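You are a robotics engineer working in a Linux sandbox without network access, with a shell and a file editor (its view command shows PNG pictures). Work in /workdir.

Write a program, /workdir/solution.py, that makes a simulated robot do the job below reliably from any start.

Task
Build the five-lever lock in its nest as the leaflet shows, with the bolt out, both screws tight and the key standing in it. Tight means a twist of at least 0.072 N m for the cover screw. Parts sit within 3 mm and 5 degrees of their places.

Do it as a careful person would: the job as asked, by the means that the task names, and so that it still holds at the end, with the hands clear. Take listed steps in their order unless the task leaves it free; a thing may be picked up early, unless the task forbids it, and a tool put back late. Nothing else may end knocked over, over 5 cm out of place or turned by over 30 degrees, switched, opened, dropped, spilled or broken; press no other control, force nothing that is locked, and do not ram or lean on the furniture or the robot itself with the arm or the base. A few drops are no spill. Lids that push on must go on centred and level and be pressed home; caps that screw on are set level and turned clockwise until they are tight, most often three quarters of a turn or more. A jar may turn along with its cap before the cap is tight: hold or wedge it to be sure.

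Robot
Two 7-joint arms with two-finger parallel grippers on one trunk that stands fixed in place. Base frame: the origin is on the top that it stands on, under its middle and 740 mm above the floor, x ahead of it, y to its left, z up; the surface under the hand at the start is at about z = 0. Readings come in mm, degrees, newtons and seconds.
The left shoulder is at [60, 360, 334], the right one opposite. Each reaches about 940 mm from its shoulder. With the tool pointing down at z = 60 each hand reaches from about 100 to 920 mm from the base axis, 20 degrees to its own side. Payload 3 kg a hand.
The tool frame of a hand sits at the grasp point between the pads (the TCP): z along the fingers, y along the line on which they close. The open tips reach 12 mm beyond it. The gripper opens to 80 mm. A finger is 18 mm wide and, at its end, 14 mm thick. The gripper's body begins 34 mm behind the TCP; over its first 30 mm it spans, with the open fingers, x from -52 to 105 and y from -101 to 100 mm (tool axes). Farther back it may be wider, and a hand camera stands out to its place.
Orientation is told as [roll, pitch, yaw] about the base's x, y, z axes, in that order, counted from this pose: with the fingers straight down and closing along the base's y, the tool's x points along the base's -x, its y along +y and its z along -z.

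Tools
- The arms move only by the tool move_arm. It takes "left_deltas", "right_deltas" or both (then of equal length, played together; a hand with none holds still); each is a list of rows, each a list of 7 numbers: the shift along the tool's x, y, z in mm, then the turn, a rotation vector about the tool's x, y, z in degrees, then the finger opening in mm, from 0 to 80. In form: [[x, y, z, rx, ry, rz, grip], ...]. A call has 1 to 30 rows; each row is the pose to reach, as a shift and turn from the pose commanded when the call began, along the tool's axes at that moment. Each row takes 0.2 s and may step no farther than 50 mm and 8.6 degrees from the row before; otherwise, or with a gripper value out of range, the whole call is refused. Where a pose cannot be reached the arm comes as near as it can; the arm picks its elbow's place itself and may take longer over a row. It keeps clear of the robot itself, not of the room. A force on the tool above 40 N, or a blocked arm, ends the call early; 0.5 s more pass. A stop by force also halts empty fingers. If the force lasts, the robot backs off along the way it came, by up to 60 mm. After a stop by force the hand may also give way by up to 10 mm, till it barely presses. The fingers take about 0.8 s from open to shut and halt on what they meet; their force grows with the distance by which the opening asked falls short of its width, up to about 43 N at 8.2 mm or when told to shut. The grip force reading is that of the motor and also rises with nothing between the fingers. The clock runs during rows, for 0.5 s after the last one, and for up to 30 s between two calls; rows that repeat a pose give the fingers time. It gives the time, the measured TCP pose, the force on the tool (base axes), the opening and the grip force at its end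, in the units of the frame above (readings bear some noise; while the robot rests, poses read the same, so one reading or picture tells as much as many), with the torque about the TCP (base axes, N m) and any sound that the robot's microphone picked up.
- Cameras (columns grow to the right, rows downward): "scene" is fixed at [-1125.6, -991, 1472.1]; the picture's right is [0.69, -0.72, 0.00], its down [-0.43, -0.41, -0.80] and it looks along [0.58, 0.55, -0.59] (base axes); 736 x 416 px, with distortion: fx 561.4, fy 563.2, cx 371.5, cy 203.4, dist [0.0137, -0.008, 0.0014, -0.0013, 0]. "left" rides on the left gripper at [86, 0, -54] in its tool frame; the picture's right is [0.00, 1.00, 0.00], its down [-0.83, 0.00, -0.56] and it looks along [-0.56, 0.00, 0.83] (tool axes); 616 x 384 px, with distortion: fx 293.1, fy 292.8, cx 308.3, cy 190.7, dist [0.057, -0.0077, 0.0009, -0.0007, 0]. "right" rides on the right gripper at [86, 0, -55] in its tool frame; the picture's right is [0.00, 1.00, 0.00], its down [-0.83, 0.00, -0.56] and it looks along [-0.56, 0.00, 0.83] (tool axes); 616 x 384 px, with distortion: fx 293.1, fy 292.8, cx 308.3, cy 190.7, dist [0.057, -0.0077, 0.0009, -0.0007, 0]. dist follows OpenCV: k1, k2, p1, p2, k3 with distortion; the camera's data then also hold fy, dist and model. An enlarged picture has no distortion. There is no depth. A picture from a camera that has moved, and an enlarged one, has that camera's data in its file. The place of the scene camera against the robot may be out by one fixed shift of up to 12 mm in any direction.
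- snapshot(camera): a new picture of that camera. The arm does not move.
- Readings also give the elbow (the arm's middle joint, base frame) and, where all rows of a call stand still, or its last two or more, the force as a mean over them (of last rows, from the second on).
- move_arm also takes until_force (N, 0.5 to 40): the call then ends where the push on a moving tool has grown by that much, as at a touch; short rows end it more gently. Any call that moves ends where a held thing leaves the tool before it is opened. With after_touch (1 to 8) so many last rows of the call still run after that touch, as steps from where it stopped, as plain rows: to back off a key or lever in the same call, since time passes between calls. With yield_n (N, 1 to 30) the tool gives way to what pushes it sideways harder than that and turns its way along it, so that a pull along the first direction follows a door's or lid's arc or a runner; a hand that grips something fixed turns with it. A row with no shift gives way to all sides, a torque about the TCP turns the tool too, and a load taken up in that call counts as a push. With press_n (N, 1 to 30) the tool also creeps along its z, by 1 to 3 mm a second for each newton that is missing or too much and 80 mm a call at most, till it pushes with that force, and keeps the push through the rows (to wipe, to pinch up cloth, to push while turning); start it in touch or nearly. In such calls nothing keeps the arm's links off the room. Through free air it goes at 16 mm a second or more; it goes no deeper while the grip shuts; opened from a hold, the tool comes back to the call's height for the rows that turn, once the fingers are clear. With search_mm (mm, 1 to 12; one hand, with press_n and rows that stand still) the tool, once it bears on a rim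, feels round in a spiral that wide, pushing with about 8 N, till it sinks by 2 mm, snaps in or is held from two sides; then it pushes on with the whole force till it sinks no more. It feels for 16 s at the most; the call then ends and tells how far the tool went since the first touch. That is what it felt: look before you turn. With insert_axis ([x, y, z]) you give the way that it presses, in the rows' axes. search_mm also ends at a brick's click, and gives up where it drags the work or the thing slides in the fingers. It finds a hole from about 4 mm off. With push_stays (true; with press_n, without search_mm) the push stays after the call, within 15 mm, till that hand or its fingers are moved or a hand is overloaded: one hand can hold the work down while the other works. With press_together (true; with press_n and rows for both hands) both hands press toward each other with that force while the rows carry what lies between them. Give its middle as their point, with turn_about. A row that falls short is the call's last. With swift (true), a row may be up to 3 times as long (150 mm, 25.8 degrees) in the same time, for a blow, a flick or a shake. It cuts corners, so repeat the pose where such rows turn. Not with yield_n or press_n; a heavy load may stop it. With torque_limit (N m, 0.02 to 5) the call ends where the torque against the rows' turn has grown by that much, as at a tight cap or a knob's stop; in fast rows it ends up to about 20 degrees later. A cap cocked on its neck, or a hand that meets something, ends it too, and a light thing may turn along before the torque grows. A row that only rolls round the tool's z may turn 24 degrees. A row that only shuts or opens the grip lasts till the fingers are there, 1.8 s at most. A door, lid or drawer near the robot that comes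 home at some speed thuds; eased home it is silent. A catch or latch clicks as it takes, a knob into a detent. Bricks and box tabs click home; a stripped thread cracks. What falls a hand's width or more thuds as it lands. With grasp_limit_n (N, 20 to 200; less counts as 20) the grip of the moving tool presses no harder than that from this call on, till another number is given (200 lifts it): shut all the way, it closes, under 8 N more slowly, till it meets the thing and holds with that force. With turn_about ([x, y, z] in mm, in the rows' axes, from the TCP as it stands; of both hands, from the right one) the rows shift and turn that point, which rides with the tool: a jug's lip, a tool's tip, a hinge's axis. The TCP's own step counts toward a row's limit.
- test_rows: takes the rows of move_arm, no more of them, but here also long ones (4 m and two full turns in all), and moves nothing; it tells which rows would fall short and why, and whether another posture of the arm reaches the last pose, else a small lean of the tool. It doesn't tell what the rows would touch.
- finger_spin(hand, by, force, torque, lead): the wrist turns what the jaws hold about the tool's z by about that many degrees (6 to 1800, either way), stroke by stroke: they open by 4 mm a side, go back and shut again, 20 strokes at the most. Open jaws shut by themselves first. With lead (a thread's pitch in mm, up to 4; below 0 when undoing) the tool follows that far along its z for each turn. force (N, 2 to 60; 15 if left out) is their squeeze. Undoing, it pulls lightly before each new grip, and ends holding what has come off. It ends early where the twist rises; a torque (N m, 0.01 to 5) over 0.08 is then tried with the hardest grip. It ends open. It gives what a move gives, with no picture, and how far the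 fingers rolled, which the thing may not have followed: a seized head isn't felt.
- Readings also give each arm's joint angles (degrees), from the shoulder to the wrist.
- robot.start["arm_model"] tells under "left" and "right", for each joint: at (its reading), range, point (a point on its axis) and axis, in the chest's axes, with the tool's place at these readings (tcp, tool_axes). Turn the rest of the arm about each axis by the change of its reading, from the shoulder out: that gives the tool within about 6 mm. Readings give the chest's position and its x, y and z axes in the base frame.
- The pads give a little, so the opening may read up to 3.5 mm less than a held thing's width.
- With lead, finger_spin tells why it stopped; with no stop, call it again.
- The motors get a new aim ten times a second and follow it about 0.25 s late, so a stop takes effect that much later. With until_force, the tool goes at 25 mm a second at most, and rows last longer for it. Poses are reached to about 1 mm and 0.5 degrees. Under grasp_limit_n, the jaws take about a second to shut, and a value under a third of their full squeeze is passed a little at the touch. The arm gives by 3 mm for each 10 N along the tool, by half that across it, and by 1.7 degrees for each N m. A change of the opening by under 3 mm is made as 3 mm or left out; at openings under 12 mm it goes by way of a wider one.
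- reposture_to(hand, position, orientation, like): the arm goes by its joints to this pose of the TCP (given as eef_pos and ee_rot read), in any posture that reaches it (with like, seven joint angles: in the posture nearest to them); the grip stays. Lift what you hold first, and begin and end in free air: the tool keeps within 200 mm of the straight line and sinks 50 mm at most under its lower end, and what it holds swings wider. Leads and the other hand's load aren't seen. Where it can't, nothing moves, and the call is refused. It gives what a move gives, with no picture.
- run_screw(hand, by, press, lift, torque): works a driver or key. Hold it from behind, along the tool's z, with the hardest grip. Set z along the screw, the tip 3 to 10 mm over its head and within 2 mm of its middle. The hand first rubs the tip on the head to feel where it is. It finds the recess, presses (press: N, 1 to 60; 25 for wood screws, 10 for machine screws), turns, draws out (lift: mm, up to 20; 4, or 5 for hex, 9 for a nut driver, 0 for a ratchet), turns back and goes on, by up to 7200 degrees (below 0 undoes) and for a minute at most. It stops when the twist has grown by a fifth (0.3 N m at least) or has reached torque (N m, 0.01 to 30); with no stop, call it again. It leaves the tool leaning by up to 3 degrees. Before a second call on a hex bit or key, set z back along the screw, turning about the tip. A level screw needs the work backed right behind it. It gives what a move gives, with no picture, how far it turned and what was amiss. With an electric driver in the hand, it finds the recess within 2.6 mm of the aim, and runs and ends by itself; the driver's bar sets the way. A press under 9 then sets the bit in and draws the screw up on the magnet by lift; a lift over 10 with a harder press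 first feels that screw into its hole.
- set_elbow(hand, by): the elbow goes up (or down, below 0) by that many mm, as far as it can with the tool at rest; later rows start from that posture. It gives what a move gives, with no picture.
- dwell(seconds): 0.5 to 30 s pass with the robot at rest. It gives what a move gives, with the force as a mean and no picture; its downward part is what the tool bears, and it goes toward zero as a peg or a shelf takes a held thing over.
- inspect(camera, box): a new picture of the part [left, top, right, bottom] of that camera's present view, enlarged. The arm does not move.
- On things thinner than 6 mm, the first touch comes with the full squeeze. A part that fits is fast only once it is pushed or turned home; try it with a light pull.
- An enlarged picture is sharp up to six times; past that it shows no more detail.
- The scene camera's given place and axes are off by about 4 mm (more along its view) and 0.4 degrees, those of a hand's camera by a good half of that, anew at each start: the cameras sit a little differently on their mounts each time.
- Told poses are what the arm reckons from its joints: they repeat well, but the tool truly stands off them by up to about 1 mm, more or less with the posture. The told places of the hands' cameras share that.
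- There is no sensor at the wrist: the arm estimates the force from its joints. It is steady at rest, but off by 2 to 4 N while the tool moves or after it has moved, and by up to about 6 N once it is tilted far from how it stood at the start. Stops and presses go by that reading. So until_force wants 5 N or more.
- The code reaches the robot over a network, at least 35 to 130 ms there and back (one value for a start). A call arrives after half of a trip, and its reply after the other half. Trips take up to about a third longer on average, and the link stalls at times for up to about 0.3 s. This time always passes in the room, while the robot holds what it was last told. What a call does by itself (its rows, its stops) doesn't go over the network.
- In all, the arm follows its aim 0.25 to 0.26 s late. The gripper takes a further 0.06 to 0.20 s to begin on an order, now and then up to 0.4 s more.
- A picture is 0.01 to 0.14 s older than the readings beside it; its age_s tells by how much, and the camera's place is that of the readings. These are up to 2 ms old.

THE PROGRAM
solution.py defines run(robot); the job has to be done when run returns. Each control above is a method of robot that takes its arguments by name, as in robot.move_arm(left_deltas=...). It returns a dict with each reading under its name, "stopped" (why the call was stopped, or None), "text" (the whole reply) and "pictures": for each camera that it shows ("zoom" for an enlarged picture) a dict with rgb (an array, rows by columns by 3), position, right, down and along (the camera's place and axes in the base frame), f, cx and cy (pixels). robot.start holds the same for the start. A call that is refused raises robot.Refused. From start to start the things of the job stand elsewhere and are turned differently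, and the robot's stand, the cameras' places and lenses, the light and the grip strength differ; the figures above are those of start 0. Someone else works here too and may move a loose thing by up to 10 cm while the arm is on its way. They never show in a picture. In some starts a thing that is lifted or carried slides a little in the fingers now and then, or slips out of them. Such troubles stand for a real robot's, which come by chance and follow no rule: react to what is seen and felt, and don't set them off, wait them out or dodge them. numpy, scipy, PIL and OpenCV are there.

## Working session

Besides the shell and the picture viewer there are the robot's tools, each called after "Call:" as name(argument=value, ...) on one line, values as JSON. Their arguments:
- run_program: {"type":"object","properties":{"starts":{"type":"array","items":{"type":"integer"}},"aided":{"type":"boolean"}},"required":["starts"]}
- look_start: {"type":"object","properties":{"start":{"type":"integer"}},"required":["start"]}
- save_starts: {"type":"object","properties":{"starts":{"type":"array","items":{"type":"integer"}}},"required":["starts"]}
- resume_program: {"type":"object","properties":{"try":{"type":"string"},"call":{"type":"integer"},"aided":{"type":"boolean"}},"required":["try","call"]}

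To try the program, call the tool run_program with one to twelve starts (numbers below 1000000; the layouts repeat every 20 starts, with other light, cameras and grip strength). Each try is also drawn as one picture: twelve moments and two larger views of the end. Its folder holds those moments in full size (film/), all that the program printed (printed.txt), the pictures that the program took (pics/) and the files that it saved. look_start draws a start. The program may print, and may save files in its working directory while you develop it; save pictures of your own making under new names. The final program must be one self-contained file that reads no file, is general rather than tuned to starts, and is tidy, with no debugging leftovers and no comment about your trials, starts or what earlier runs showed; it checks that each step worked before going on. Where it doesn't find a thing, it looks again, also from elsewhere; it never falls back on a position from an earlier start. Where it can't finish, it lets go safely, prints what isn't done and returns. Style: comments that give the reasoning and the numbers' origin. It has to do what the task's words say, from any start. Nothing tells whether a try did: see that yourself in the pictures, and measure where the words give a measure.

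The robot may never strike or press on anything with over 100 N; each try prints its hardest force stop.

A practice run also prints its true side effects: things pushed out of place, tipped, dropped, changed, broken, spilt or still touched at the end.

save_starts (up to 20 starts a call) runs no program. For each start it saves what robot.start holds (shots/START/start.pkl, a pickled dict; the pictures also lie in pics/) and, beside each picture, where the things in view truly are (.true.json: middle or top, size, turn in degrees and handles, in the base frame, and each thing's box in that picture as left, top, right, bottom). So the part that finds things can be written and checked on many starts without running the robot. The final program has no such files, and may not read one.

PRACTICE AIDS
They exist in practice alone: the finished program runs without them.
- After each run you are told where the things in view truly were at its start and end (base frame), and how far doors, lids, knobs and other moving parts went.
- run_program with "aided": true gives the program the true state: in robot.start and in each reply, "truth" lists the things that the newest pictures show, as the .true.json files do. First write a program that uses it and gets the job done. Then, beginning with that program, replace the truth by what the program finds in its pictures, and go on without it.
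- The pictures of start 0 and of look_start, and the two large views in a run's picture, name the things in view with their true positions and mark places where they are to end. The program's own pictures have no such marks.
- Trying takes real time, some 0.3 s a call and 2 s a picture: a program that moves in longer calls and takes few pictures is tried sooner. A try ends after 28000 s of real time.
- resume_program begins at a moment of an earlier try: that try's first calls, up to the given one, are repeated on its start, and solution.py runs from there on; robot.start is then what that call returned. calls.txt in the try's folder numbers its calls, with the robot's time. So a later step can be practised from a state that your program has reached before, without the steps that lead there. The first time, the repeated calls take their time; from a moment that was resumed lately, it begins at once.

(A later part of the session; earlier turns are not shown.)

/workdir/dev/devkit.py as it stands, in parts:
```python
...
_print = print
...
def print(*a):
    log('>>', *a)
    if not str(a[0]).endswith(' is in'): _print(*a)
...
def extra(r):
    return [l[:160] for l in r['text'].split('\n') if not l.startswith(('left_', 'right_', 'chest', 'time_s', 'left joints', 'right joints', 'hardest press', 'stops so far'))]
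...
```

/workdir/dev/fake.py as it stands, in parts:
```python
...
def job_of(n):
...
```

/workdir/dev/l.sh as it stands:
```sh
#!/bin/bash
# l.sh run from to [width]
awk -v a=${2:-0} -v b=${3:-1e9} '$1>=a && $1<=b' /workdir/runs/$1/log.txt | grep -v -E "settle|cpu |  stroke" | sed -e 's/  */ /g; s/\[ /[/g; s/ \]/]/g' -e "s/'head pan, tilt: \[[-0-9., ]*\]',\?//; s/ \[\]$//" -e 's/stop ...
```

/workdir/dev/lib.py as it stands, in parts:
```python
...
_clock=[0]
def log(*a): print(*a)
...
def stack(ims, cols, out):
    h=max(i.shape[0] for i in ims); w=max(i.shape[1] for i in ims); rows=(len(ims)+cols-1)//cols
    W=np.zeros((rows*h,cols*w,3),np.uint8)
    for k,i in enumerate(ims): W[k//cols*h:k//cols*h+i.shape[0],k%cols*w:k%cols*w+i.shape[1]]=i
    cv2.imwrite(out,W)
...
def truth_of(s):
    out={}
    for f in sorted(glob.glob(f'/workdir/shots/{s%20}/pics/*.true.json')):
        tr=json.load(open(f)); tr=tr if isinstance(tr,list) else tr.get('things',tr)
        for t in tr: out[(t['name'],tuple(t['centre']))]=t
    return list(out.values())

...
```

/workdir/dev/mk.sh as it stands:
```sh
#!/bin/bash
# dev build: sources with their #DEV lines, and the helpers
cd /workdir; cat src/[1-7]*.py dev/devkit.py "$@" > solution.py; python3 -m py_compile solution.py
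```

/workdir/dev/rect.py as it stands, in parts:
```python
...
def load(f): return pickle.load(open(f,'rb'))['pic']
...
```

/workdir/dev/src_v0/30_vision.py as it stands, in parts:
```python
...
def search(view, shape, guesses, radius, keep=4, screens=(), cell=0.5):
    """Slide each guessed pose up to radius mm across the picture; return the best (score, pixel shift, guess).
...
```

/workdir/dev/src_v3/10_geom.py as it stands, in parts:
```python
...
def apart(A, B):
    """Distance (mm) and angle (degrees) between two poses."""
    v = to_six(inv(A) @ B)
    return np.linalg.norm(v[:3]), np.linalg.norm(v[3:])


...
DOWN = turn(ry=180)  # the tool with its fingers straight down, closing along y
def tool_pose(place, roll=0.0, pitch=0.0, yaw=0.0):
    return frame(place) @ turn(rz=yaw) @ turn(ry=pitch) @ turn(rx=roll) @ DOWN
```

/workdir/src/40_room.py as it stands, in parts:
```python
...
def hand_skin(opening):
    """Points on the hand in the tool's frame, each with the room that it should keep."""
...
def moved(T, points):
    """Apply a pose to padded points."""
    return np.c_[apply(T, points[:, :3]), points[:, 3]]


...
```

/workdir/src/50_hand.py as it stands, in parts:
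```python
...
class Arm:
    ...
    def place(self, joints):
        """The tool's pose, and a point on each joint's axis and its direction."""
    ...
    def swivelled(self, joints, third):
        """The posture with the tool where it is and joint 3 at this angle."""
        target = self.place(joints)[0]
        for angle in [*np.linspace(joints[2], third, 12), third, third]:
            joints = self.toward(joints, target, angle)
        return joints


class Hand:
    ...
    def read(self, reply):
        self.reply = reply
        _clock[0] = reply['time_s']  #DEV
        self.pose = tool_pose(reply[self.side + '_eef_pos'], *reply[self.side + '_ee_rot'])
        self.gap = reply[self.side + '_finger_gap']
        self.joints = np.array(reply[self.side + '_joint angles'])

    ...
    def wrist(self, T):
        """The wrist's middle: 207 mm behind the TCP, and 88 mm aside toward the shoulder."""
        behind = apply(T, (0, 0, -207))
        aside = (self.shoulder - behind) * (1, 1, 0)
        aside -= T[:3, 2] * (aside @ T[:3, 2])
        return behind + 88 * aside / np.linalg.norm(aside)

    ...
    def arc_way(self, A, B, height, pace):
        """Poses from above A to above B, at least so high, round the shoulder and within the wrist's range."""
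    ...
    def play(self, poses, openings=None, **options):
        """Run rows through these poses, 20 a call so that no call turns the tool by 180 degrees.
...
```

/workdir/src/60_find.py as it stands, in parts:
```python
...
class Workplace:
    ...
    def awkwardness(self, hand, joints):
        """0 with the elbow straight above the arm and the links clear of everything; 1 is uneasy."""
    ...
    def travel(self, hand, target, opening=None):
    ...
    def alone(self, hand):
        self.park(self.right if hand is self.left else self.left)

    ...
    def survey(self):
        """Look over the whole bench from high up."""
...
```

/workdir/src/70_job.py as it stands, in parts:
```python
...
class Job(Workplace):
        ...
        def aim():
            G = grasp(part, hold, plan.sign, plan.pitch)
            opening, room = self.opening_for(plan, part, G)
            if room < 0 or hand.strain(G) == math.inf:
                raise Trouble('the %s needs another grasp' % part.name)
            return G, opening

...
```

View /tmp/m.png

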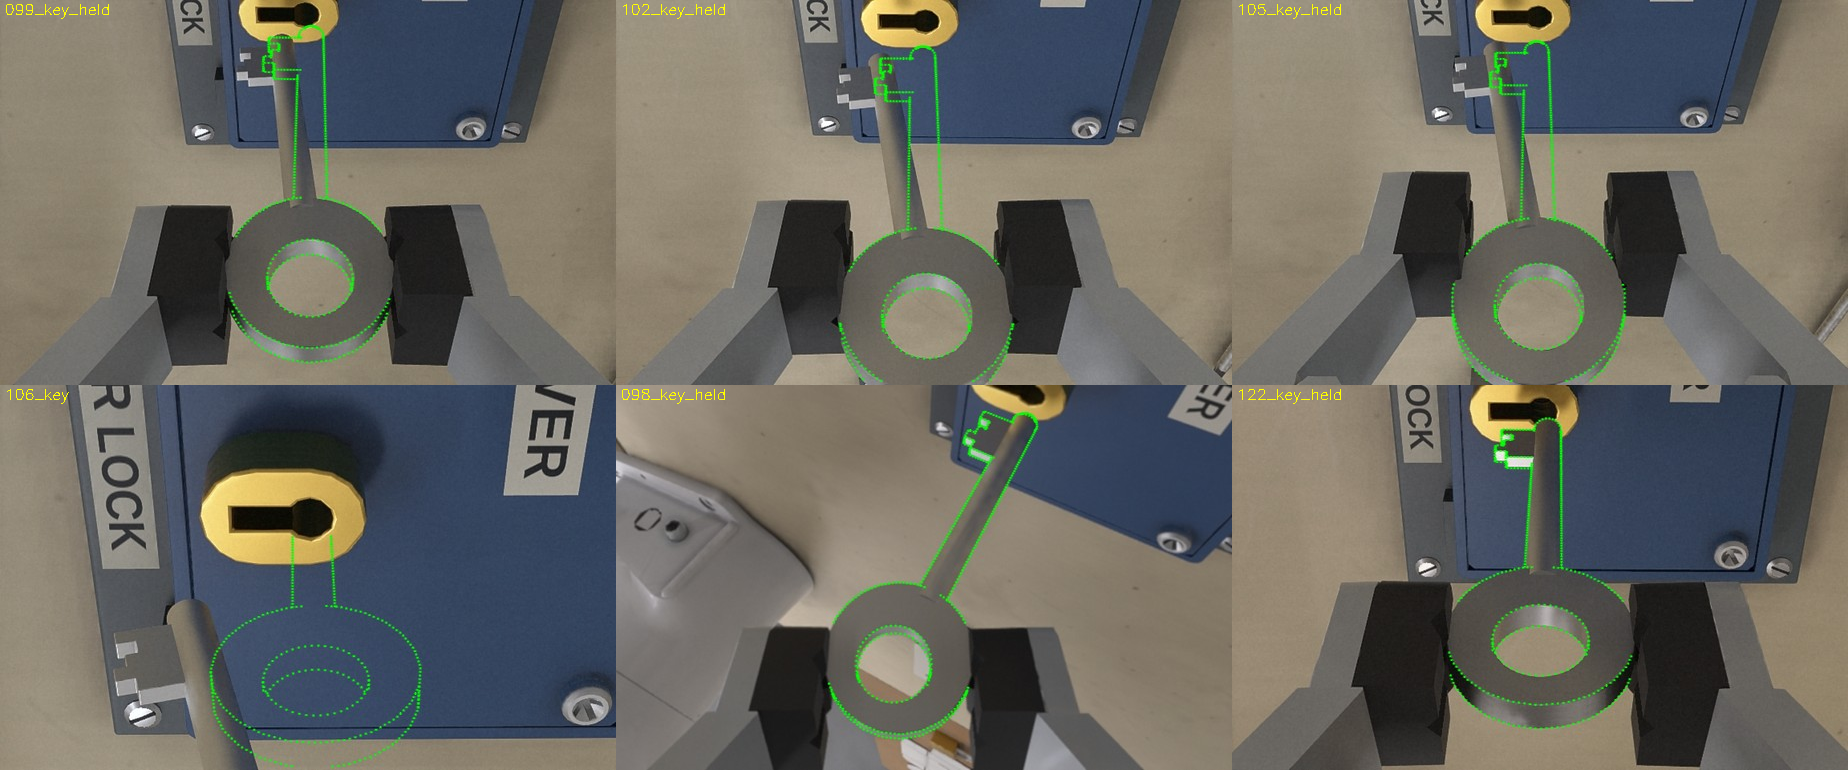

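```bash
cd /workdir && cat > dev/w1.py <<'E'
exec(open('dev/lib.py').read())
ims=[]
for s in (0,4,9,17,12,7):
    d=pickle.load(open(f'shots/{s}/start.pkl','rb')); p=d['pictures']['scene']
    c=[t for t in truth_of(s) if t['name']=='lock case']
    if not c: continue
    x,y,_=c[0]['centre']
    R=np.array([p['right'],p['down'],p['along']]); im=cv2.resize(p['rgb'][...,::-1],None,fx=1,fy=1)
    def pr(P):
        Q=(np.array(P,float)-p['position'])@R.T
        return (p['f']*Q[:,:2]/Q[:,2:]+(p['cx'],p['cy']))
    for P in ([(x+450,y+t,0) for t in range(-900,601,25)],[(x+t,y+600,0) for t in range(-500,451,25)],[(x+450,y+600,t) for t in range(0,800,25)]):
        for u,v in pr(P): cv2.circle(im,(int(u),int(v)),1,(0,255,0),-1)
    ims.append(im)
stack(ims,2,'/tmp/w.png')
E
python dev/w1.py
cat > dev/e14.py <<'E'
def run(robot):
    job = Job(robot); job.failures = collections.Counter(); job.survey()
    h = job.left
    def rep(third):
        want = h.arm.swivelled(h.joints, third); q = h.joints
        yaw, pitch, roll = Rotation.from_matrix((h.aim @ DOWN)[:3, :3]).as_euler('ZYX', degrees=True).tolist()
        try:
            t = _clock[0]
            h.read(robot.reposture_to(hand=h.side, position=h.aim[:3, 3].tolist(), orientation=[roll, pitch, yaw], like=want.tolist()))
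            _print('rep', q.round(), want.round(), h.joints.round(), '%.1f s' % (_clock[0] - t), extra(h.reply))
        except robot.Refused as r: _print('rep', q.round(), want.round(), 'REFUSED', r)
    def elb(by):
        q, e, T, t = h.joints, h.reply['left_elbow'], h.pose, _clock[0]
        h.read(robot.set_elbow(hand='left', by=by))
        _print('elbow', q.round(), e, '->', h.joints.round(), h.reply['left_elbow'], 'moved %.1f %.1f' % apart(T, h.pose), '%.1f s' % (_clock[0] - t), extra(h.reply))
    job.alone(h)
    A, B = tool_pose((300, -322, 160), yaw=-90), tool_pose((284, 47, 160), yaw=-90)
    job.travel(h, A, 40); _print('at key', h.joints.round())
    rep(0); rep(20); elb(200)
    way = h.arc_way(A, B, 0, 25); n = len(way)
    for a, b in ((0, n // 3), (n // 3, 2 * n // 3), (2 * n // 3, n)):
        h.play(way[a:b]); _print('moved', h.joints.round(), '%.1f' % job.awkwardness(h, h.joints))
    elb(200); elb(200); rep(0)
    rep(60); elb(200); elb(200); rep(-50); elb(30); elb(30)
    h.play(way[::-1]); _print('back', h.joints.round())
    h.play(way[:n // 2]); _print('half', h.joints.round()); elb(200); rep(0)
    h.play(way[n // 2:]); _print('end', h.joints.round())
E
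dev/mk.sh dev/e14.py
```

```text
(no output)
```

View /tmp/w.png

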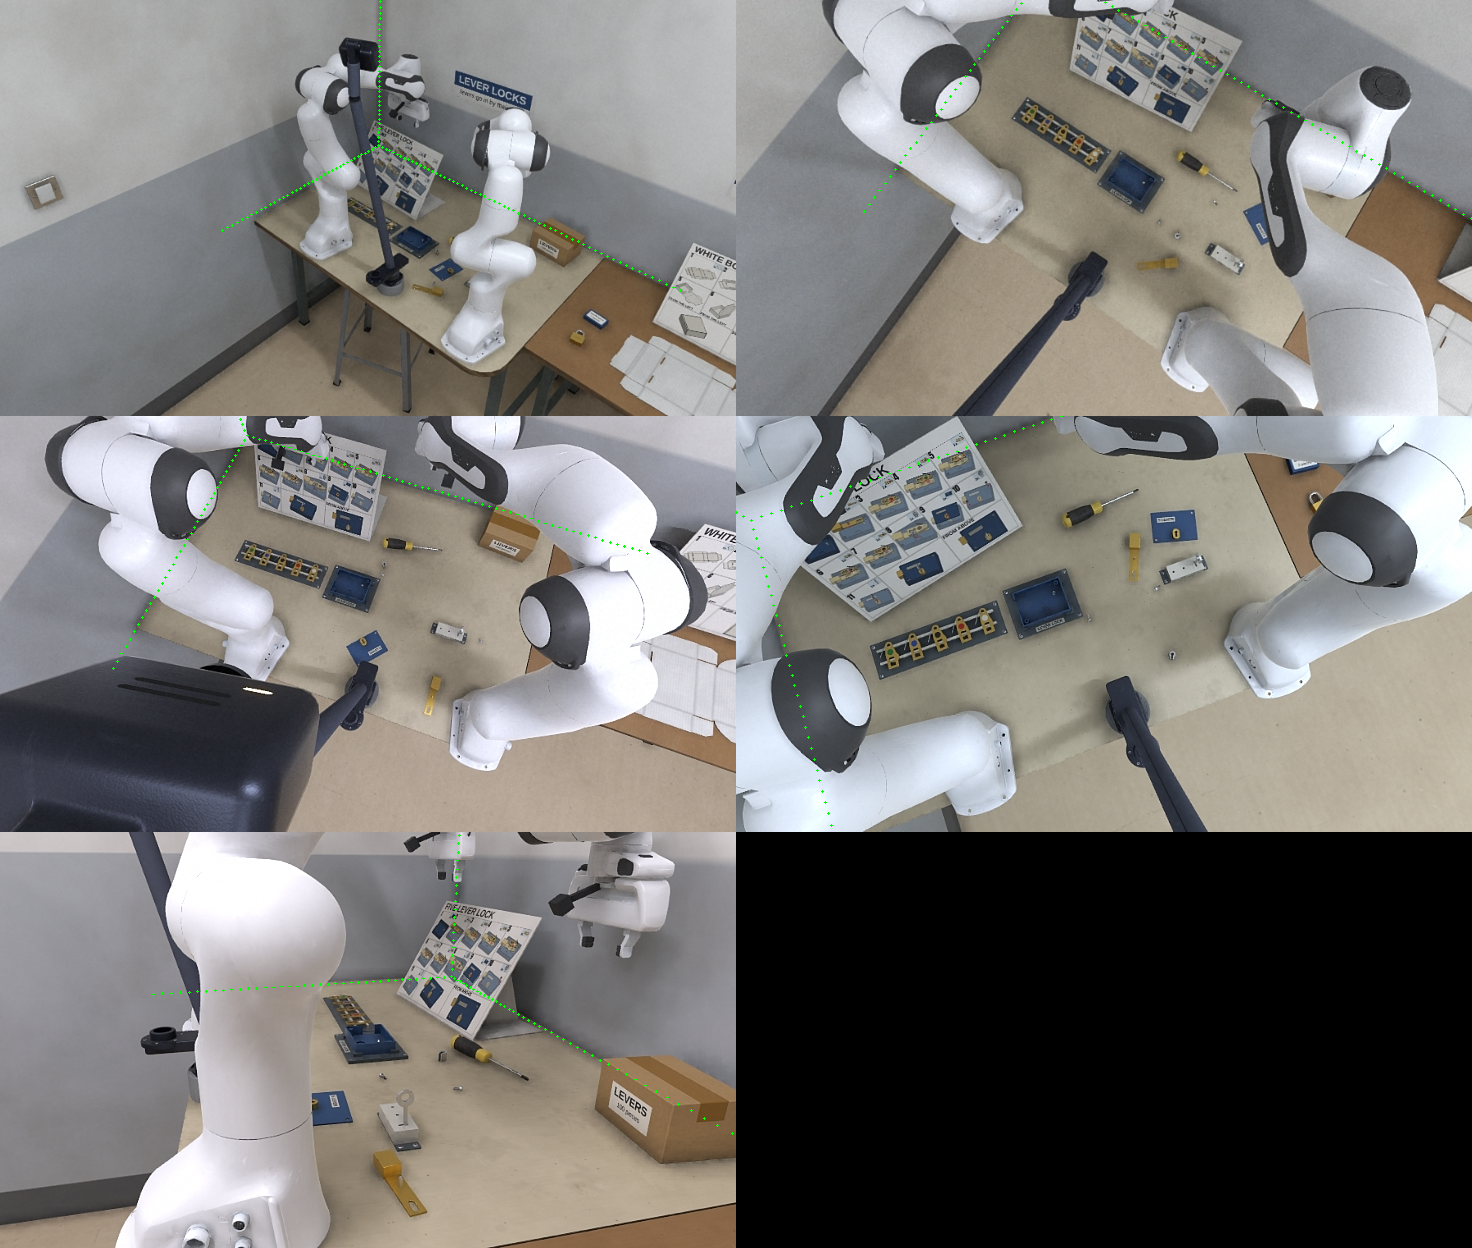

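Call:
run_program(starts=[124])

```text
start 124: the program ran to its end; ended at 75 s after 49 calls; force stops 0; side effects: none; picture: runs/048_start124/film.png
truly, at the start (base frame, mm): deadbolt middle [143.0, -145.0, 9.0], turned 130.0 degrees; red-dot lever middle [310.0, 248.0, 13.0], turned 2.0 degrees; green-dot lever middle [310.0, 417.0, 13.0], turned -3.0 degrees; white-dot lever middle [307.0, 188.0, 13.0], turned -8.0 degrees; blue-dot lever middle [310.0, 363.0, 13.0], turned -1.0 degrees; black-dot lever middle [310.0, 304.0, 13.0], turned 3.0 degrees; keyhole curtain middle [242.0, -149.0, 9.0], turned 49.0 degrees; lock cover middle [415.0, -338.0, 7.0], turned 59.0 degrees; lever key middle [266.0, -323.0, 41.0], turned -90.0 degrees; leaflet middle [607.0, 198.0, 133.0], turned -85.0 degrees; yellow screwdriver middle [448.0, -125.0, 15.0], turned -89.0 degrees; stock carton middle [650.0, -390.0, 45.0], turned -95.0 degrees; lock case middle [303.0, 48.0, 20.0], turned -90.0 degrees
truly, at the end (base frame, mm): deadbolt middle [143.0, -145.0, 9.0], turned 130.0 degrees; black-dot lever middle [310.0, 304.0, 13.0], turned 3.0 degrees; keyhole curtain middle [242.0, -149.0, 9.0], turned 49.0 degrees; lock cover middle [415.0, -338.0, 7.0], turned 59.0 degrees; lever key middle [266.0, -323.0, 41.0], turned -90.0 degrees; cover screw middle [386.0, -191.0, 3.0], turned -53.0 degrees; lock case middle [303.0, 48.0, 20.0], turned -90.0 degrees; yellow screwdriver middle [448.0, -125.0, 15.0], turned -89.0 degrees; leaflet middle [607.0, 198.0, 133.0], turned -85.0 degrees; white box inner wall middle [353.0, -816.0, 2.0], turned to -0.0 degrees (shut 90.0, open 0.0); white box wall top middle [353.0, -845.0, 2.0], turned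 to -0.0 degrees (shut 90.0, open 0.0); white box front wall middle [353.0, -875.0, 2.0], turned to -0.0 degrees (shut 90.0, open 0.0); white box right front ear middle [240.0, -876.0, 2.0], turned to -0.0 degrees (shut 90.0, open 0.0); white box left front ear middle [466.0, -876.0, 2.0], turned to -0.0 degrees (shut 90.0, open 0.0)
truly, parts that move: white box front wall turns from 90 (shut) to 0 (open) degrees: -0 at the start, -0 to -0 on the way, -0 at the end; white box left front ear turns from 90 (shut) to 0 (open) degrees: -0 at the start, -0 to -0 on the way, -0 at the end; white box inner wall turns from 90 (shut) to 0 (open) degrees: -0 at the start, -0 to -0 on the way, -0 at the end; white box wall top turns from 90 (shut) to 0 (open) degrees: -0 at the start, -0 to -0 on the way, -0 at the end; white box right front ear turns from 90 (shut) to 0 (open) degrees: -0 at the start, -0 to -0 on the way, -0 at the end
 way there; nothing moved
elbow [ 52.  45.  25.  82. -20.  58.  -8.] [204.1, 121.9, 506.2] -> [ 52.  45.  25.  82. -20.  58.  -8.] [204.0, 123.1, 506.0] moved 0.2 0.1 1.1 s ['left hand out of reach, approached as far as the arm can: row 1']
moved [ 42.  30.  27. 107. -18.  47. -12.] 0.2
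moved [ 30.  11.  30. 135.  -9.  36. -23.] 0.1
moved [ 27. -10.  29. 159.  10.  30. -43.] 0.1
elbow [ 27. -10.  29. 159.  10.  30. -43.] [57.1, 316.1, 657.9] -> [ 27. -10.  29. 158.  10.  30. -42.] [57.1, 316.1, 657.9] moved 0.1 0.2 0.9 s ['left hand out of reach, approached as far as the arm can: row 1']
elbow [ 27. -10.  29. 158.  10.  30. -42.] [57.1, 316.1, 657.9] -> [ 27. -10.  29. 158.  10.  30. -42.] [57.1, 316.1, 657.9] moved 0.0 0.0 0.8 s ['left hand out of reach, approached as far as the arm can: row 1']
rep [ 27. -10.  29. 158.  10.  30. -42.] [ 54.  -9.   0. 159.   1.  30. -36.] [ 52.  -9.   3. 159.   1.  30. -36.] 1.7 s []
rep [ 52.  -9.   3. 159.   1.  30. -36.] [ -1. -15.  60. 158.  25.  32. -54.] [  1. -15.  58. 158.  24.  32. -53.] 2.4 s []
elbow [  1. -15.  58. 158.  24.  32. -53.] [20.0, 291.0, 651.1] -> [ 14. -12.  43. 159.  15.  31. -47.] [41.9, 306.1, 656.0] moved 0.1 0.0 1.2 s ['left hand out of reach, approached as far as the arm can: row 1']
elbow [ 14. -12.  43. 159.  15.  31. -47.] [41.9, 306.1, 656.0] -> [ 14. -12.  43. 158.  15.  31. -47.] [41.9, 306.1, 656.0] moved 0.0 0.0 0.9 s ['left hand out of reach, approached as far as the arm can: row 1']
rep [ 14. -12.  43. 158.  15.  31. -47.] [101. -13. -50. 158. -19.  31. -22.] [ 97. -12. -46. 158. -17.  31. -24.] 3.2 s []
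elbow [ 97. -12. -46. 158. -17.  31. -24.] [120.0, 362.0, 655.0] -> [ 97. -12. -46. 158. -17.  31. -24.] [120.0, 362.0, 655.0] moved 0.1 0.0 0.9 s ['left hand out of reach, approached as far as the arm can: row 1']
elbow [ 97. -12. -46. 158. -17.  31. -24.] [120.0, 362.0, 655.0] -> [ 97. -12. -46. 158. -17.  31. -24.] [120.0, 362.0, 655.0] moved 0.0 0.0 0.9 s ['left hand out of reach, approached as far as the arm can: row 1']
back [ 52.  45.  25.  82. -21.  58.  -8.]
half [ 35.  21.  29. 122. -15.  41. -16.]
elbow [ 35.  21.  29. 122. -15.  41. -16.] [184.1, 224.1, 604.0] -> [ 35.  21.  29. 122. -15.  41. -16.] [184.1, 224.1, 604.0] moved 0.5 0.2 0.8 s ['left hand out of reach, approached as far as the arm can: row 1']
rep [ 35.  21.  29. 122. -15.  41. -16.] [ 64.  18.   0. 122.  -0.  40. -26.] [ 62.  18.   2. 122.  -1.  40. -26.] 1.6 s []
end [ 54.  -9.   0. 159.   0.  30. -36.]
```

```bash
cd /workdir && head -8 runs/048_start124/printed.txt | cut -c1-600; python - <<'E'
import pickle
d=pickle.load(open('/workdir/shots/4/start.pkl','rb')); print(d['arm_model']['left']['range']); print(d['arm_model']['left']['point'])
E
```

```text
at key [ 52.  45.  25.  82. -20.  58.  -8.]
rep [ 52.  45.  25.  82. -20.  58.  -8.] [ 71.  42.   0.  83.   0.  56. -19.] REFUSED it found no way there; nothing moved
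rep [ 52.  45.  25.  82. -20.  58.  -8.] [ 55.  44.  20.  82. -16.  57. -11.] REFUSED it found no way there; nothing moved
elbow [ 52.  45.  25.  82. -20.  58.  -8.] [204.1, 121.9, 506.2] -> [ 52.  45.  25.  82. -20.  58.  -8.] [204.0, 123.1, 506.0] moved 0.2 0.1 1.1 s ['left hand out of reach, approached as far as the arm can: row 1']
moved [ 42.  30.  27. 107. -18.  47. -12.] 0.2
moved [ 30.  11.  30. 135.  -9.  36. -23.] 0.1
moved [ 27. -10.  29. 159.  10.  30. -43.] 0.1
elbow [ 27. -10.  29. 159.  10.  30. -43.] [57.1, 316.1, 657.9] -> [ 27. -10.  29. 158.  10.  30. -42.] [57.1, 316.1, 657.9] moved 0.1 0.2 0.9 s ['left hand out of reach, approached as far as the arm can: row 1']
[[-164.0, 164.0], [-99.0, 99.0], [-164.0, 164.0], [6.0, 174.0], [-164.0, 164.0], [-33.0, 179.0], [-209.0, 119.0]]
[[60.0, 360.0, 0.0], [60.0, 360.0, 0.0], [77.2, 357.9, 315.6], [158.3, 343.4, 311.0], [519.0, 279.0, 169.6], [519.0, 279.0, 169.6], [605.6, 263.5, 62.6]]
```

```bash
cd /workdir && cat dev/fake.py | head -50; cat > dev/w2.py <<'E'
exec(open('dev/fake.py').read())
job=job_of(4)
import re
for run,side,ax,wall in (('047_start124','left',1,648),('047_start124','right',0,753),('047_start120','right',0,703)):
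    h=getattr(job,side)
    for l in open(f'runs/{run}/log.txt'):
        if ' ! '+side in l and ('leant' in l or 'passed its limit' in l):
            q=np.array(re.search(r' q \[(.*?)\]',l).group(1).split(),float)
            T,P,A=h.arm.place(q)
            B=moved(T,hand_skin(60))
            print(run[-3:],side,q,'gaps to wall',(wall-P[2:,ax]).round(),'body',round(wall-(B[:,ax]+B[:,3]).max()),'wristball',round(wall-h.wrist(T)[ax]-58))
E
python dev/w2.py | awk 'NR%2==1'
```

```text
exec(open('/workdir/dev/lib.py').read())
class Fake:
    Refused=KeyError
    def __init__(s,n): s.start=loadp(f'/workdir/shots/{n}/start.pkl')
def job_of(n):
    job=Job(Fake(n)); job.done=[]; job.failures=collections.Counter(); screws=list(job.screws)
    for t in truth_of(n):
        c,a,name=np.array(t['centre'],float),t['yaw'],t['name']
        T=frame((c[0],c[1],0))@turn(rz=a)
        if name=='lock case':
            job.case.pose=job.nest.pose=T; job.rack.pose=shift(3,255)@T; job.block.pose=shift(-40,-345)@T
        elif name=='deadbolt': job.bolt.pose=T
        elif name.endswith('dot lever'): next(l for l in job.levers if l.colour==name.split('-')[0]).pose=T@shift(22.5,-5.5,12)
        elif 'curtain' in name: job.curtain.pose=T@shift(0,1.95)
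        elif name=='lock cover': job.cover.pose=T
        elif name=='lever key': job.key.pose=T@shift(0,0,3)
        elif name=='cover screw' and screws:
            s=screws.pop(0); s.pose=frame((c[0],c[1],c[2]-4))@turn(rz=a+180)@shift(3.5)@s.rests[0]
        elif name=='leaflet': job.leaflet.pose=T@turn(rz=90)
        elif name=='stock carton': job.carton.pose=T
        elif 'screwdriver' in name: job.driver.pose=T@turn(rz=180)@shift(-102)@job.driver.rests[0]
    return job
124 left [-102.   43.  132.  156.  -36.   62.    5.] gaps to wall [ 77. 104. 391. 391. 463.] body 358 wristball 364
124 left [-109.   45.  137.  155.  -34.   66.    6.] gaps to wall [ 77.  99. 372. 372. 439.] body 338 wristball 345
124 left [-117.   44.  143.  154.  -29.   67.    4.] gaps to wall [ 93. 112. 361. 361. 422.] body 326 wristball 333
124 left [-128.   48.  149.  150.  -25.   74.    6.] gaps to wall [103. 114. 320. 320. 372.] body 268 wristball 293
124 left [-130.   50.  148.  147.  -26.   80.   12.] gaps to wall [103. 109. 293. 293. 338.] body 229 wristball 269
124 right [ 35.  28. -12.  86.  17.  81.  35.] gaps to wall [572. 503. 150. 150. 101.] body -13 wristball 87
124 right [ 32.  27. -13.  87.  16.  81.  32.] gaps to wall [571. 501. 137. 137.  85.] body -27 wristball 75
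124 right [ 28.  22. -16.  93.  14.  79.  28.] gaps to wall [589. 513. 137. 137.  78.] body -29 wristball 77
124 right [ 26.  18. -16.  98.  13.  78.  26.] gaps to wall [605. 528. 151. 151.  91.] body -15 wristball 91
120 right [  8.   6. -20. 108.   1.  68. -42.] gaps to wall [610. 530. 154. 154.  72.] body -4 wristball 96
120 right [ 10.   4. -19. 112.   0.  63. -42.] gaps to wall [621. 540. 163. 163.  75.] body -5 wristball 105
120 right [  9.   4. -19. 112.   2.  63. -44.] gaps to wall [621. 540. 165. 165.  76.] body -5 wristball 107
120 right [  9.   4. -18. 112.   2.  62. -43.] gaps to wall [621. 540. 163. 163.  73.] body -9 wristball 106
120 right [ 10.   4. -18. 113.   1.  62. -41.] gaps to wall [621. 540. 164. 164.  75.] body -5 wristball 106
120 right [ 11.   3. -16. 114.   1.  60. -37.] gaps to wall [627. 545. 167. 167.  73.] body -7 wristball 109
```

```bash
cd /workdir && grep -n -B7 "fingers met something" runs/047_start126/log.txt | cut -d- -f2- | grep -v -E "settle|test" | sed -e 's/  */ /g; s/\[ /[/g; s/ \]/]/g' -e 's/stopped in row \([0-9]*\) ([a-z]* hand): the force on the tool changed.*/TOUCH row \1/' | cut -c1-200; dev/l.sh 047_start129 0 2000 170 | grep -A14 "blue lever slipped" | grep -v test
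```

```text
 224.5 >> the black lever is in
 224.5 ===== curtain t 224.5
 224.5 cpu 50
 224.5 plan curtain left hold (0, 0, 12.5) pitch 20 yaw -111 -> 0 lean 20 cost 0.8 room 2.8 5.2 
 228.1 045_curtain q 0.82 [147.74 -11.94 -1.29 -0.04 -0.59 159.23] score 0.54
 229.5 046_curtain_stereo q 0.80 [147.63 -12.01 -1.22 0.34 -0.17 158.95] flat
 235.7 ! left [147.3 -12.7 21.7] miss [0.11 0.72 4.4] F [0.2, -0.5, 2.8] gap 29.9 0.1 q [46 25 29 143 -39 39 0] []
116: 235.7 >> the fingers met something above the curtain
 243.4 048_curtain q 1.00 [146.64 -13.15 0.47 -0.38 1.17 158.94] score 0.77
 246.0 049_curtain_stereo q 0.97 [146.49 -12.95 -0.1 0.15 0.07 158.81] flat
 246.0 plan curtain left hold (0, 0, 12.5) pitch 20 yaw -111 -> 0 lean 20 cost 1.4 room 3.0 5.2 
 251.5 050_curtain q 0.82 [147.58 -12.19 -0.76 -0.22 -0.62 159.21] score 0.54
 252.8 051_curtain_stereo q 0.88 [147.48 -12.18 -0.92 0.34 -0.09 158.96] flat
122: 258.7 >> the fingers met something above the curtain
-
 841.0 plan screw 2 left hold (0, 0, 1.5) pitch 45 yaw 180 -> -150 lean 32 cost 5.5 room 2.3 0.7 
 844.4 limber left 0.9 [20. -47. -18. 136. -13. 90. 8.] [-7. -44. -0. 136. -0. 88. -7.] 
 853.4 limber left 1.1 [49. 34. 27. 123. -88. 56. -36.] [97. 33. -23. 125. -69. 34. -40.] 
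 853.4 117_screw_2 q 0.76 [248.61 -149.77 3.93 -112.41 0.63 139.96] score 0.42
 855.4 118_screw_2_stereo q 0.78 [247.88 -149.8 1.86 -111.88 0.54 140.45] flat
 859.9 ! left [243.6 -149.5 14.9] miss [-0.67 0.26 2.33] F [2.1, -0.2, 2.5] gap 22.6 0.1 q [98 38 -20 123 -70 35 -34] ["TOUCH row 7
 861.4 ! left [243.6 -149.6 14.9] miss [0. -0.1 1.86] F [1.6, -0.4, 2.4] gap 22.6 0.0 q [98 38 -20 123 -70 35 -34] ["TOUCH row 3
398: 861.4 >> the fingers met something above the screw 2
 190.0 >> the blue lever slipped out of the fingers
 196.1 036_blue_lever q 0.94 [357.48 283.83 4.7 19.75 15.08 35.32]
 198.4 037_blue_lever_stereo q 0.95 [357.41 283.7 5.46 20.26 16.19 35.04] TILTED (flat 0.46)
 198.4 plan blue lever left hold (-47, 0, 1) pitch 30 yaw 47 -> -89 lean 20 cost 5.5 room 1.5 1.1 
 203.8 038_blue_lever q 0.95 [357.22 283.44 5.72 20.27 16.48 34.86]
 205.2 039_blue_lever_stereo q 0.94 [357.1 283.42 5.99 20.59 16.85 34.91] TILTED (flat 0.35)
 210.4 ! left [323.8 250.3 27.9] miss [0.54 -0.74 3.26] F [0.3, -0.2, 0.2] gap 26.5 0.0 q [10 19 8 150 9 48 49] ["TOUCH row 7
 212.7 grip short 2.4 off [1.77 1.01 -1.73] left [323. 250.4 28.1] miss [-0.8 0.1 -0.1] F [0.6, -0.9, -0.1] gap 0.0 15.5 q [10 19 8 150 9 48 49]
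 212.7 >> the fingers did not shut on the blue lever
 218.7 041_blue_lever q 0.98 [356.49 246.19 2.99 5.9 15.23 -35.58]
 221.2 042_blue_lever_stereo q 0.96 [356.65 246.11 1.54 5.28 14.55 -35.45] TILTED (flat 0.44)
 221.2 plan blue lever right hold (-47, 0, 1) pitch 20 yaw 144 -> 91 lean 35 cost 3.5 room 6.7 0.9 
 228.0 plan blue lever right hold (-47, 0, 1) pitch 10 yaw 144 -> 91 lean 25 cost 3.7 room 6.4 1.0 
```

```bash
cd /workdir && python3 - <<'E'
import re,glob
for f in sorted(glob.glob('runs/04[5-7]_*/log.txt')):
    L=[re.sub(r'\s+',' ',l).replace('[ ','[').replace(' ]',']') for l in open(f)]
    st=None
    for i,l in enumerate(L):
        if re.search(r'screw_\d_stereo',l): st=l
        if 'grip short' in l and st:
            z=st.split('[')[1].split()[2]; short=l.split('short')[1].split()[0]
            pk=[]; ch=None
            for m in L[i+1:]:
                if '_held' in m:
                    if ch: break
                    ch=m.split('change')[1].split(']')[0]
                if ' peck ' in m: pk.append(m)
                if '>>' in m or 'placed' in m: break
            good=[p for p in pk if float(p.split('off')[1].strip(' []').split()[2])<2.8]
            print(f[5:17],'z',z,st.split(']')[1].strip()[:6],'short',short,'held',ch and ch[:22],'| first in:',good[0].split('off')[1].strip() if good else None,'after',pk.index(good[0]) if good else len(pk))
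            st=None
E
```

```text
045_start22/ z 4.82 flat short -0.5 held  [0.46 -0.1 0. 0.05 4. | first in: [0.37 -0.41 0.44] after 0
045_start22/ z 4.13 flat short -0.1 held  [1.25 -0.06 2.74 0.02 | first in: [1.37 0.1 0.61] after 1
045_start25/ z 5.15 flat short -0.5 held  [0.46 -0. -0. 0.26 2. | first in: None after 0
045_start25/ z 4.13 flat short 0.2 held  [0.36 -0.2 0. 0.26 -0 | first in: [0.25 0.28 0.56] after 0
045_start25/ z 4.45 flat short 0.2 held  [0.44 -0.05 0.01 -0.  | first in: [-0.41 -0.02 0.49] after 0
045_start25/ z 40.11 TILTED short 0.6 held  [-0.26 0.2 -0. -1.14  | first in: [-0.26 0.25 0.07] after 0
046_start100 z 4.67 flat short -0.3 held  [-0.09 0.09 0. 0.02 3 | first in: [0.27 1.41 -0.13] after 1
046_start100 z 5.07 flat short 0.6 held  [-0.84 0.16 0.01 -0.0 | first in: [-0.26 0.3 1.7] after 0
046_start100 z 5.37 flat short 0.7 held  [-0.68 0.07 3.8 -0.02 | first in: None after 3
046_start100 z 5.44 flat short 0.7 held  [-0.98 0.07 3.38 0. 4 | first in: None after 3
046_start100 z 6.39 flat short 0.2 held  [-0.53 0.23 5.1 0.19  | first in: None after 3
046_start100 z 4.17 flat short 0.0 held  [-0.27 0.04 0.01 0.03 | first in: [0.4 -0.47 0.88] after 0
046_start101 z 5.78 flat short 0.3 held  [-0.16 0.07 0.01 0.01 | first in: [-0.72 -0.17 0.93] after 0
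046_start103 z 6.14 flat short 0.6 held  [0.84 -0.18 4.7 1.09  | first in: None after 0
046_start103 z 4.74 flat short 0.0 held None | first in: None after 0
046_start103 z 4.71 flat short 0.7 held  [0.22 0.02 0.01 0. 0. | first in: [-0.02 -0.09 0.35] after 0
046_start103 z 5.45 flat short 0.7 held  [0.39 0.02 0.01 0.01  | first in: [0.23 0.07 0.4] after 0
047_start121 z 4.79 flat short -0.1 held  [-0.88 -0.01 0.02 0.0 | first in: [0.67 0.12 1.82] after 0
047_start121 z 5.7 flat short 0.7 held  [-0.55 0.22 0.01 -0.0 | first in: [0.43 -0.38 1.02] after 0
047_start121 z 5.06 flat short 0.1 held  [-0.77 -0.06 0.01 0.0 | first in: [0.35 0.56 1.58] after 0
047_start121 z 4.79 flat short 0.2 held  [-0.47 0.09 -0.01 0.0 | first in: None after 0
047_start121 z 5.87 flat short 0.8 held  [-0.83 0.1 0.02 -0.08 | first in: [1.59 0.59 1.83] after 2
047_start121 z 5.44 flat short -0.1 held  [-0.8 0.05 0.01 0.03  | first in: None after 7
047_start121 z 4.87 flat short 0.1 held  [-1.35 0.06 0.1 -0.03 | first in: [0.76 0.42 1.86] after 0
047_start121 z 5.93 flat short -0.1 held  [-1.5 0.14 -0.01 -0.0 | first in: [1.87 1.07 1.42] after 2
047_start121 z 4.96 flat short -0.2 held  [-0.6 0.06 0.01 -0.01 | first in: [1.28 1.4 1.31] after 2
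047_start124 z 6.13 flat short 0.5 held  [-0.74 -0.32 0.09 -0. | first in: [3.07 -1.99 0.21] after 4
047_start124 z 3.35 flat short 0.2 held  [0.37 -0.13 -0.01 0.1 | first in: None after 7
047_start126 z 6.64 flat short 0.4 held  [-0.42 0.05 0.01 -0.0 | first in: None after 0
047_start126 z 3.15 flat short 0.8 held  [-0.33 0.15 -0. -0.08 | first in: [-0.39 0.36 -0.28] after 0
047_start126 z 4.74 flat short -0.1 held  [0.18 0.13 -0. -0.12  | first in: None after 0
047_start126 z 5.64 flat short -0.0 held  [-1.2 0.03 0.01 0.05  | first in: [0.26 0.07 2.01] after 0
047_start126 z 5.2 flat short -0.1 held  [-0.95 0.13 0.01 0.04 | first in: [0.05 0.17 0.98] after 0
047_start126 z 5.59 flat short -0.2 held  [-0.82 0.03 0.01 0.01 | first in: [0.26 0.13 2.07] after 0
047_start126 z 4.54 flat short -0.0 held  [-1.12 0.07 0.01 0.01 | first in: [0.21 0.11 1.39] after 0
047_start126 z 5.32 flat short 0.2 held  [-0.83 -0.01 0.01 -0. | first in: [-0.27 0.04 0.53] after 0
047_start129 z 4.66 flat short 0.1 held  [-1.14 -0.13 -0. 0.29 | first in: None after 0
047_start129 z 5.05 flat short -0.3 held  [-0.07 -0.05 0.01 0.0 | first in: [2.77 -1.76 1.53] after 4
047_start129 z 5.41 flat short -0.1 held  [-0.07 0.04 0. -0.13  | first in: None after 0
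047_start129 z 3.47 flat short 0.3 held  [0.48 -0.04 -0. -0.01 | first in: [0.82 -0.22 -0.9] after 0
047_start130 z 4.35 flat short 0.4 held  [-0.24 0.03 0.01 -0.0 | first in: [0.57 0.97 0.22] after 0
047_start130 z 4.23 flat short 0.3 held  [0.25 0.03 0.01 -0.02 | first in: [0.02 -0.05 -1.46] after 0
```

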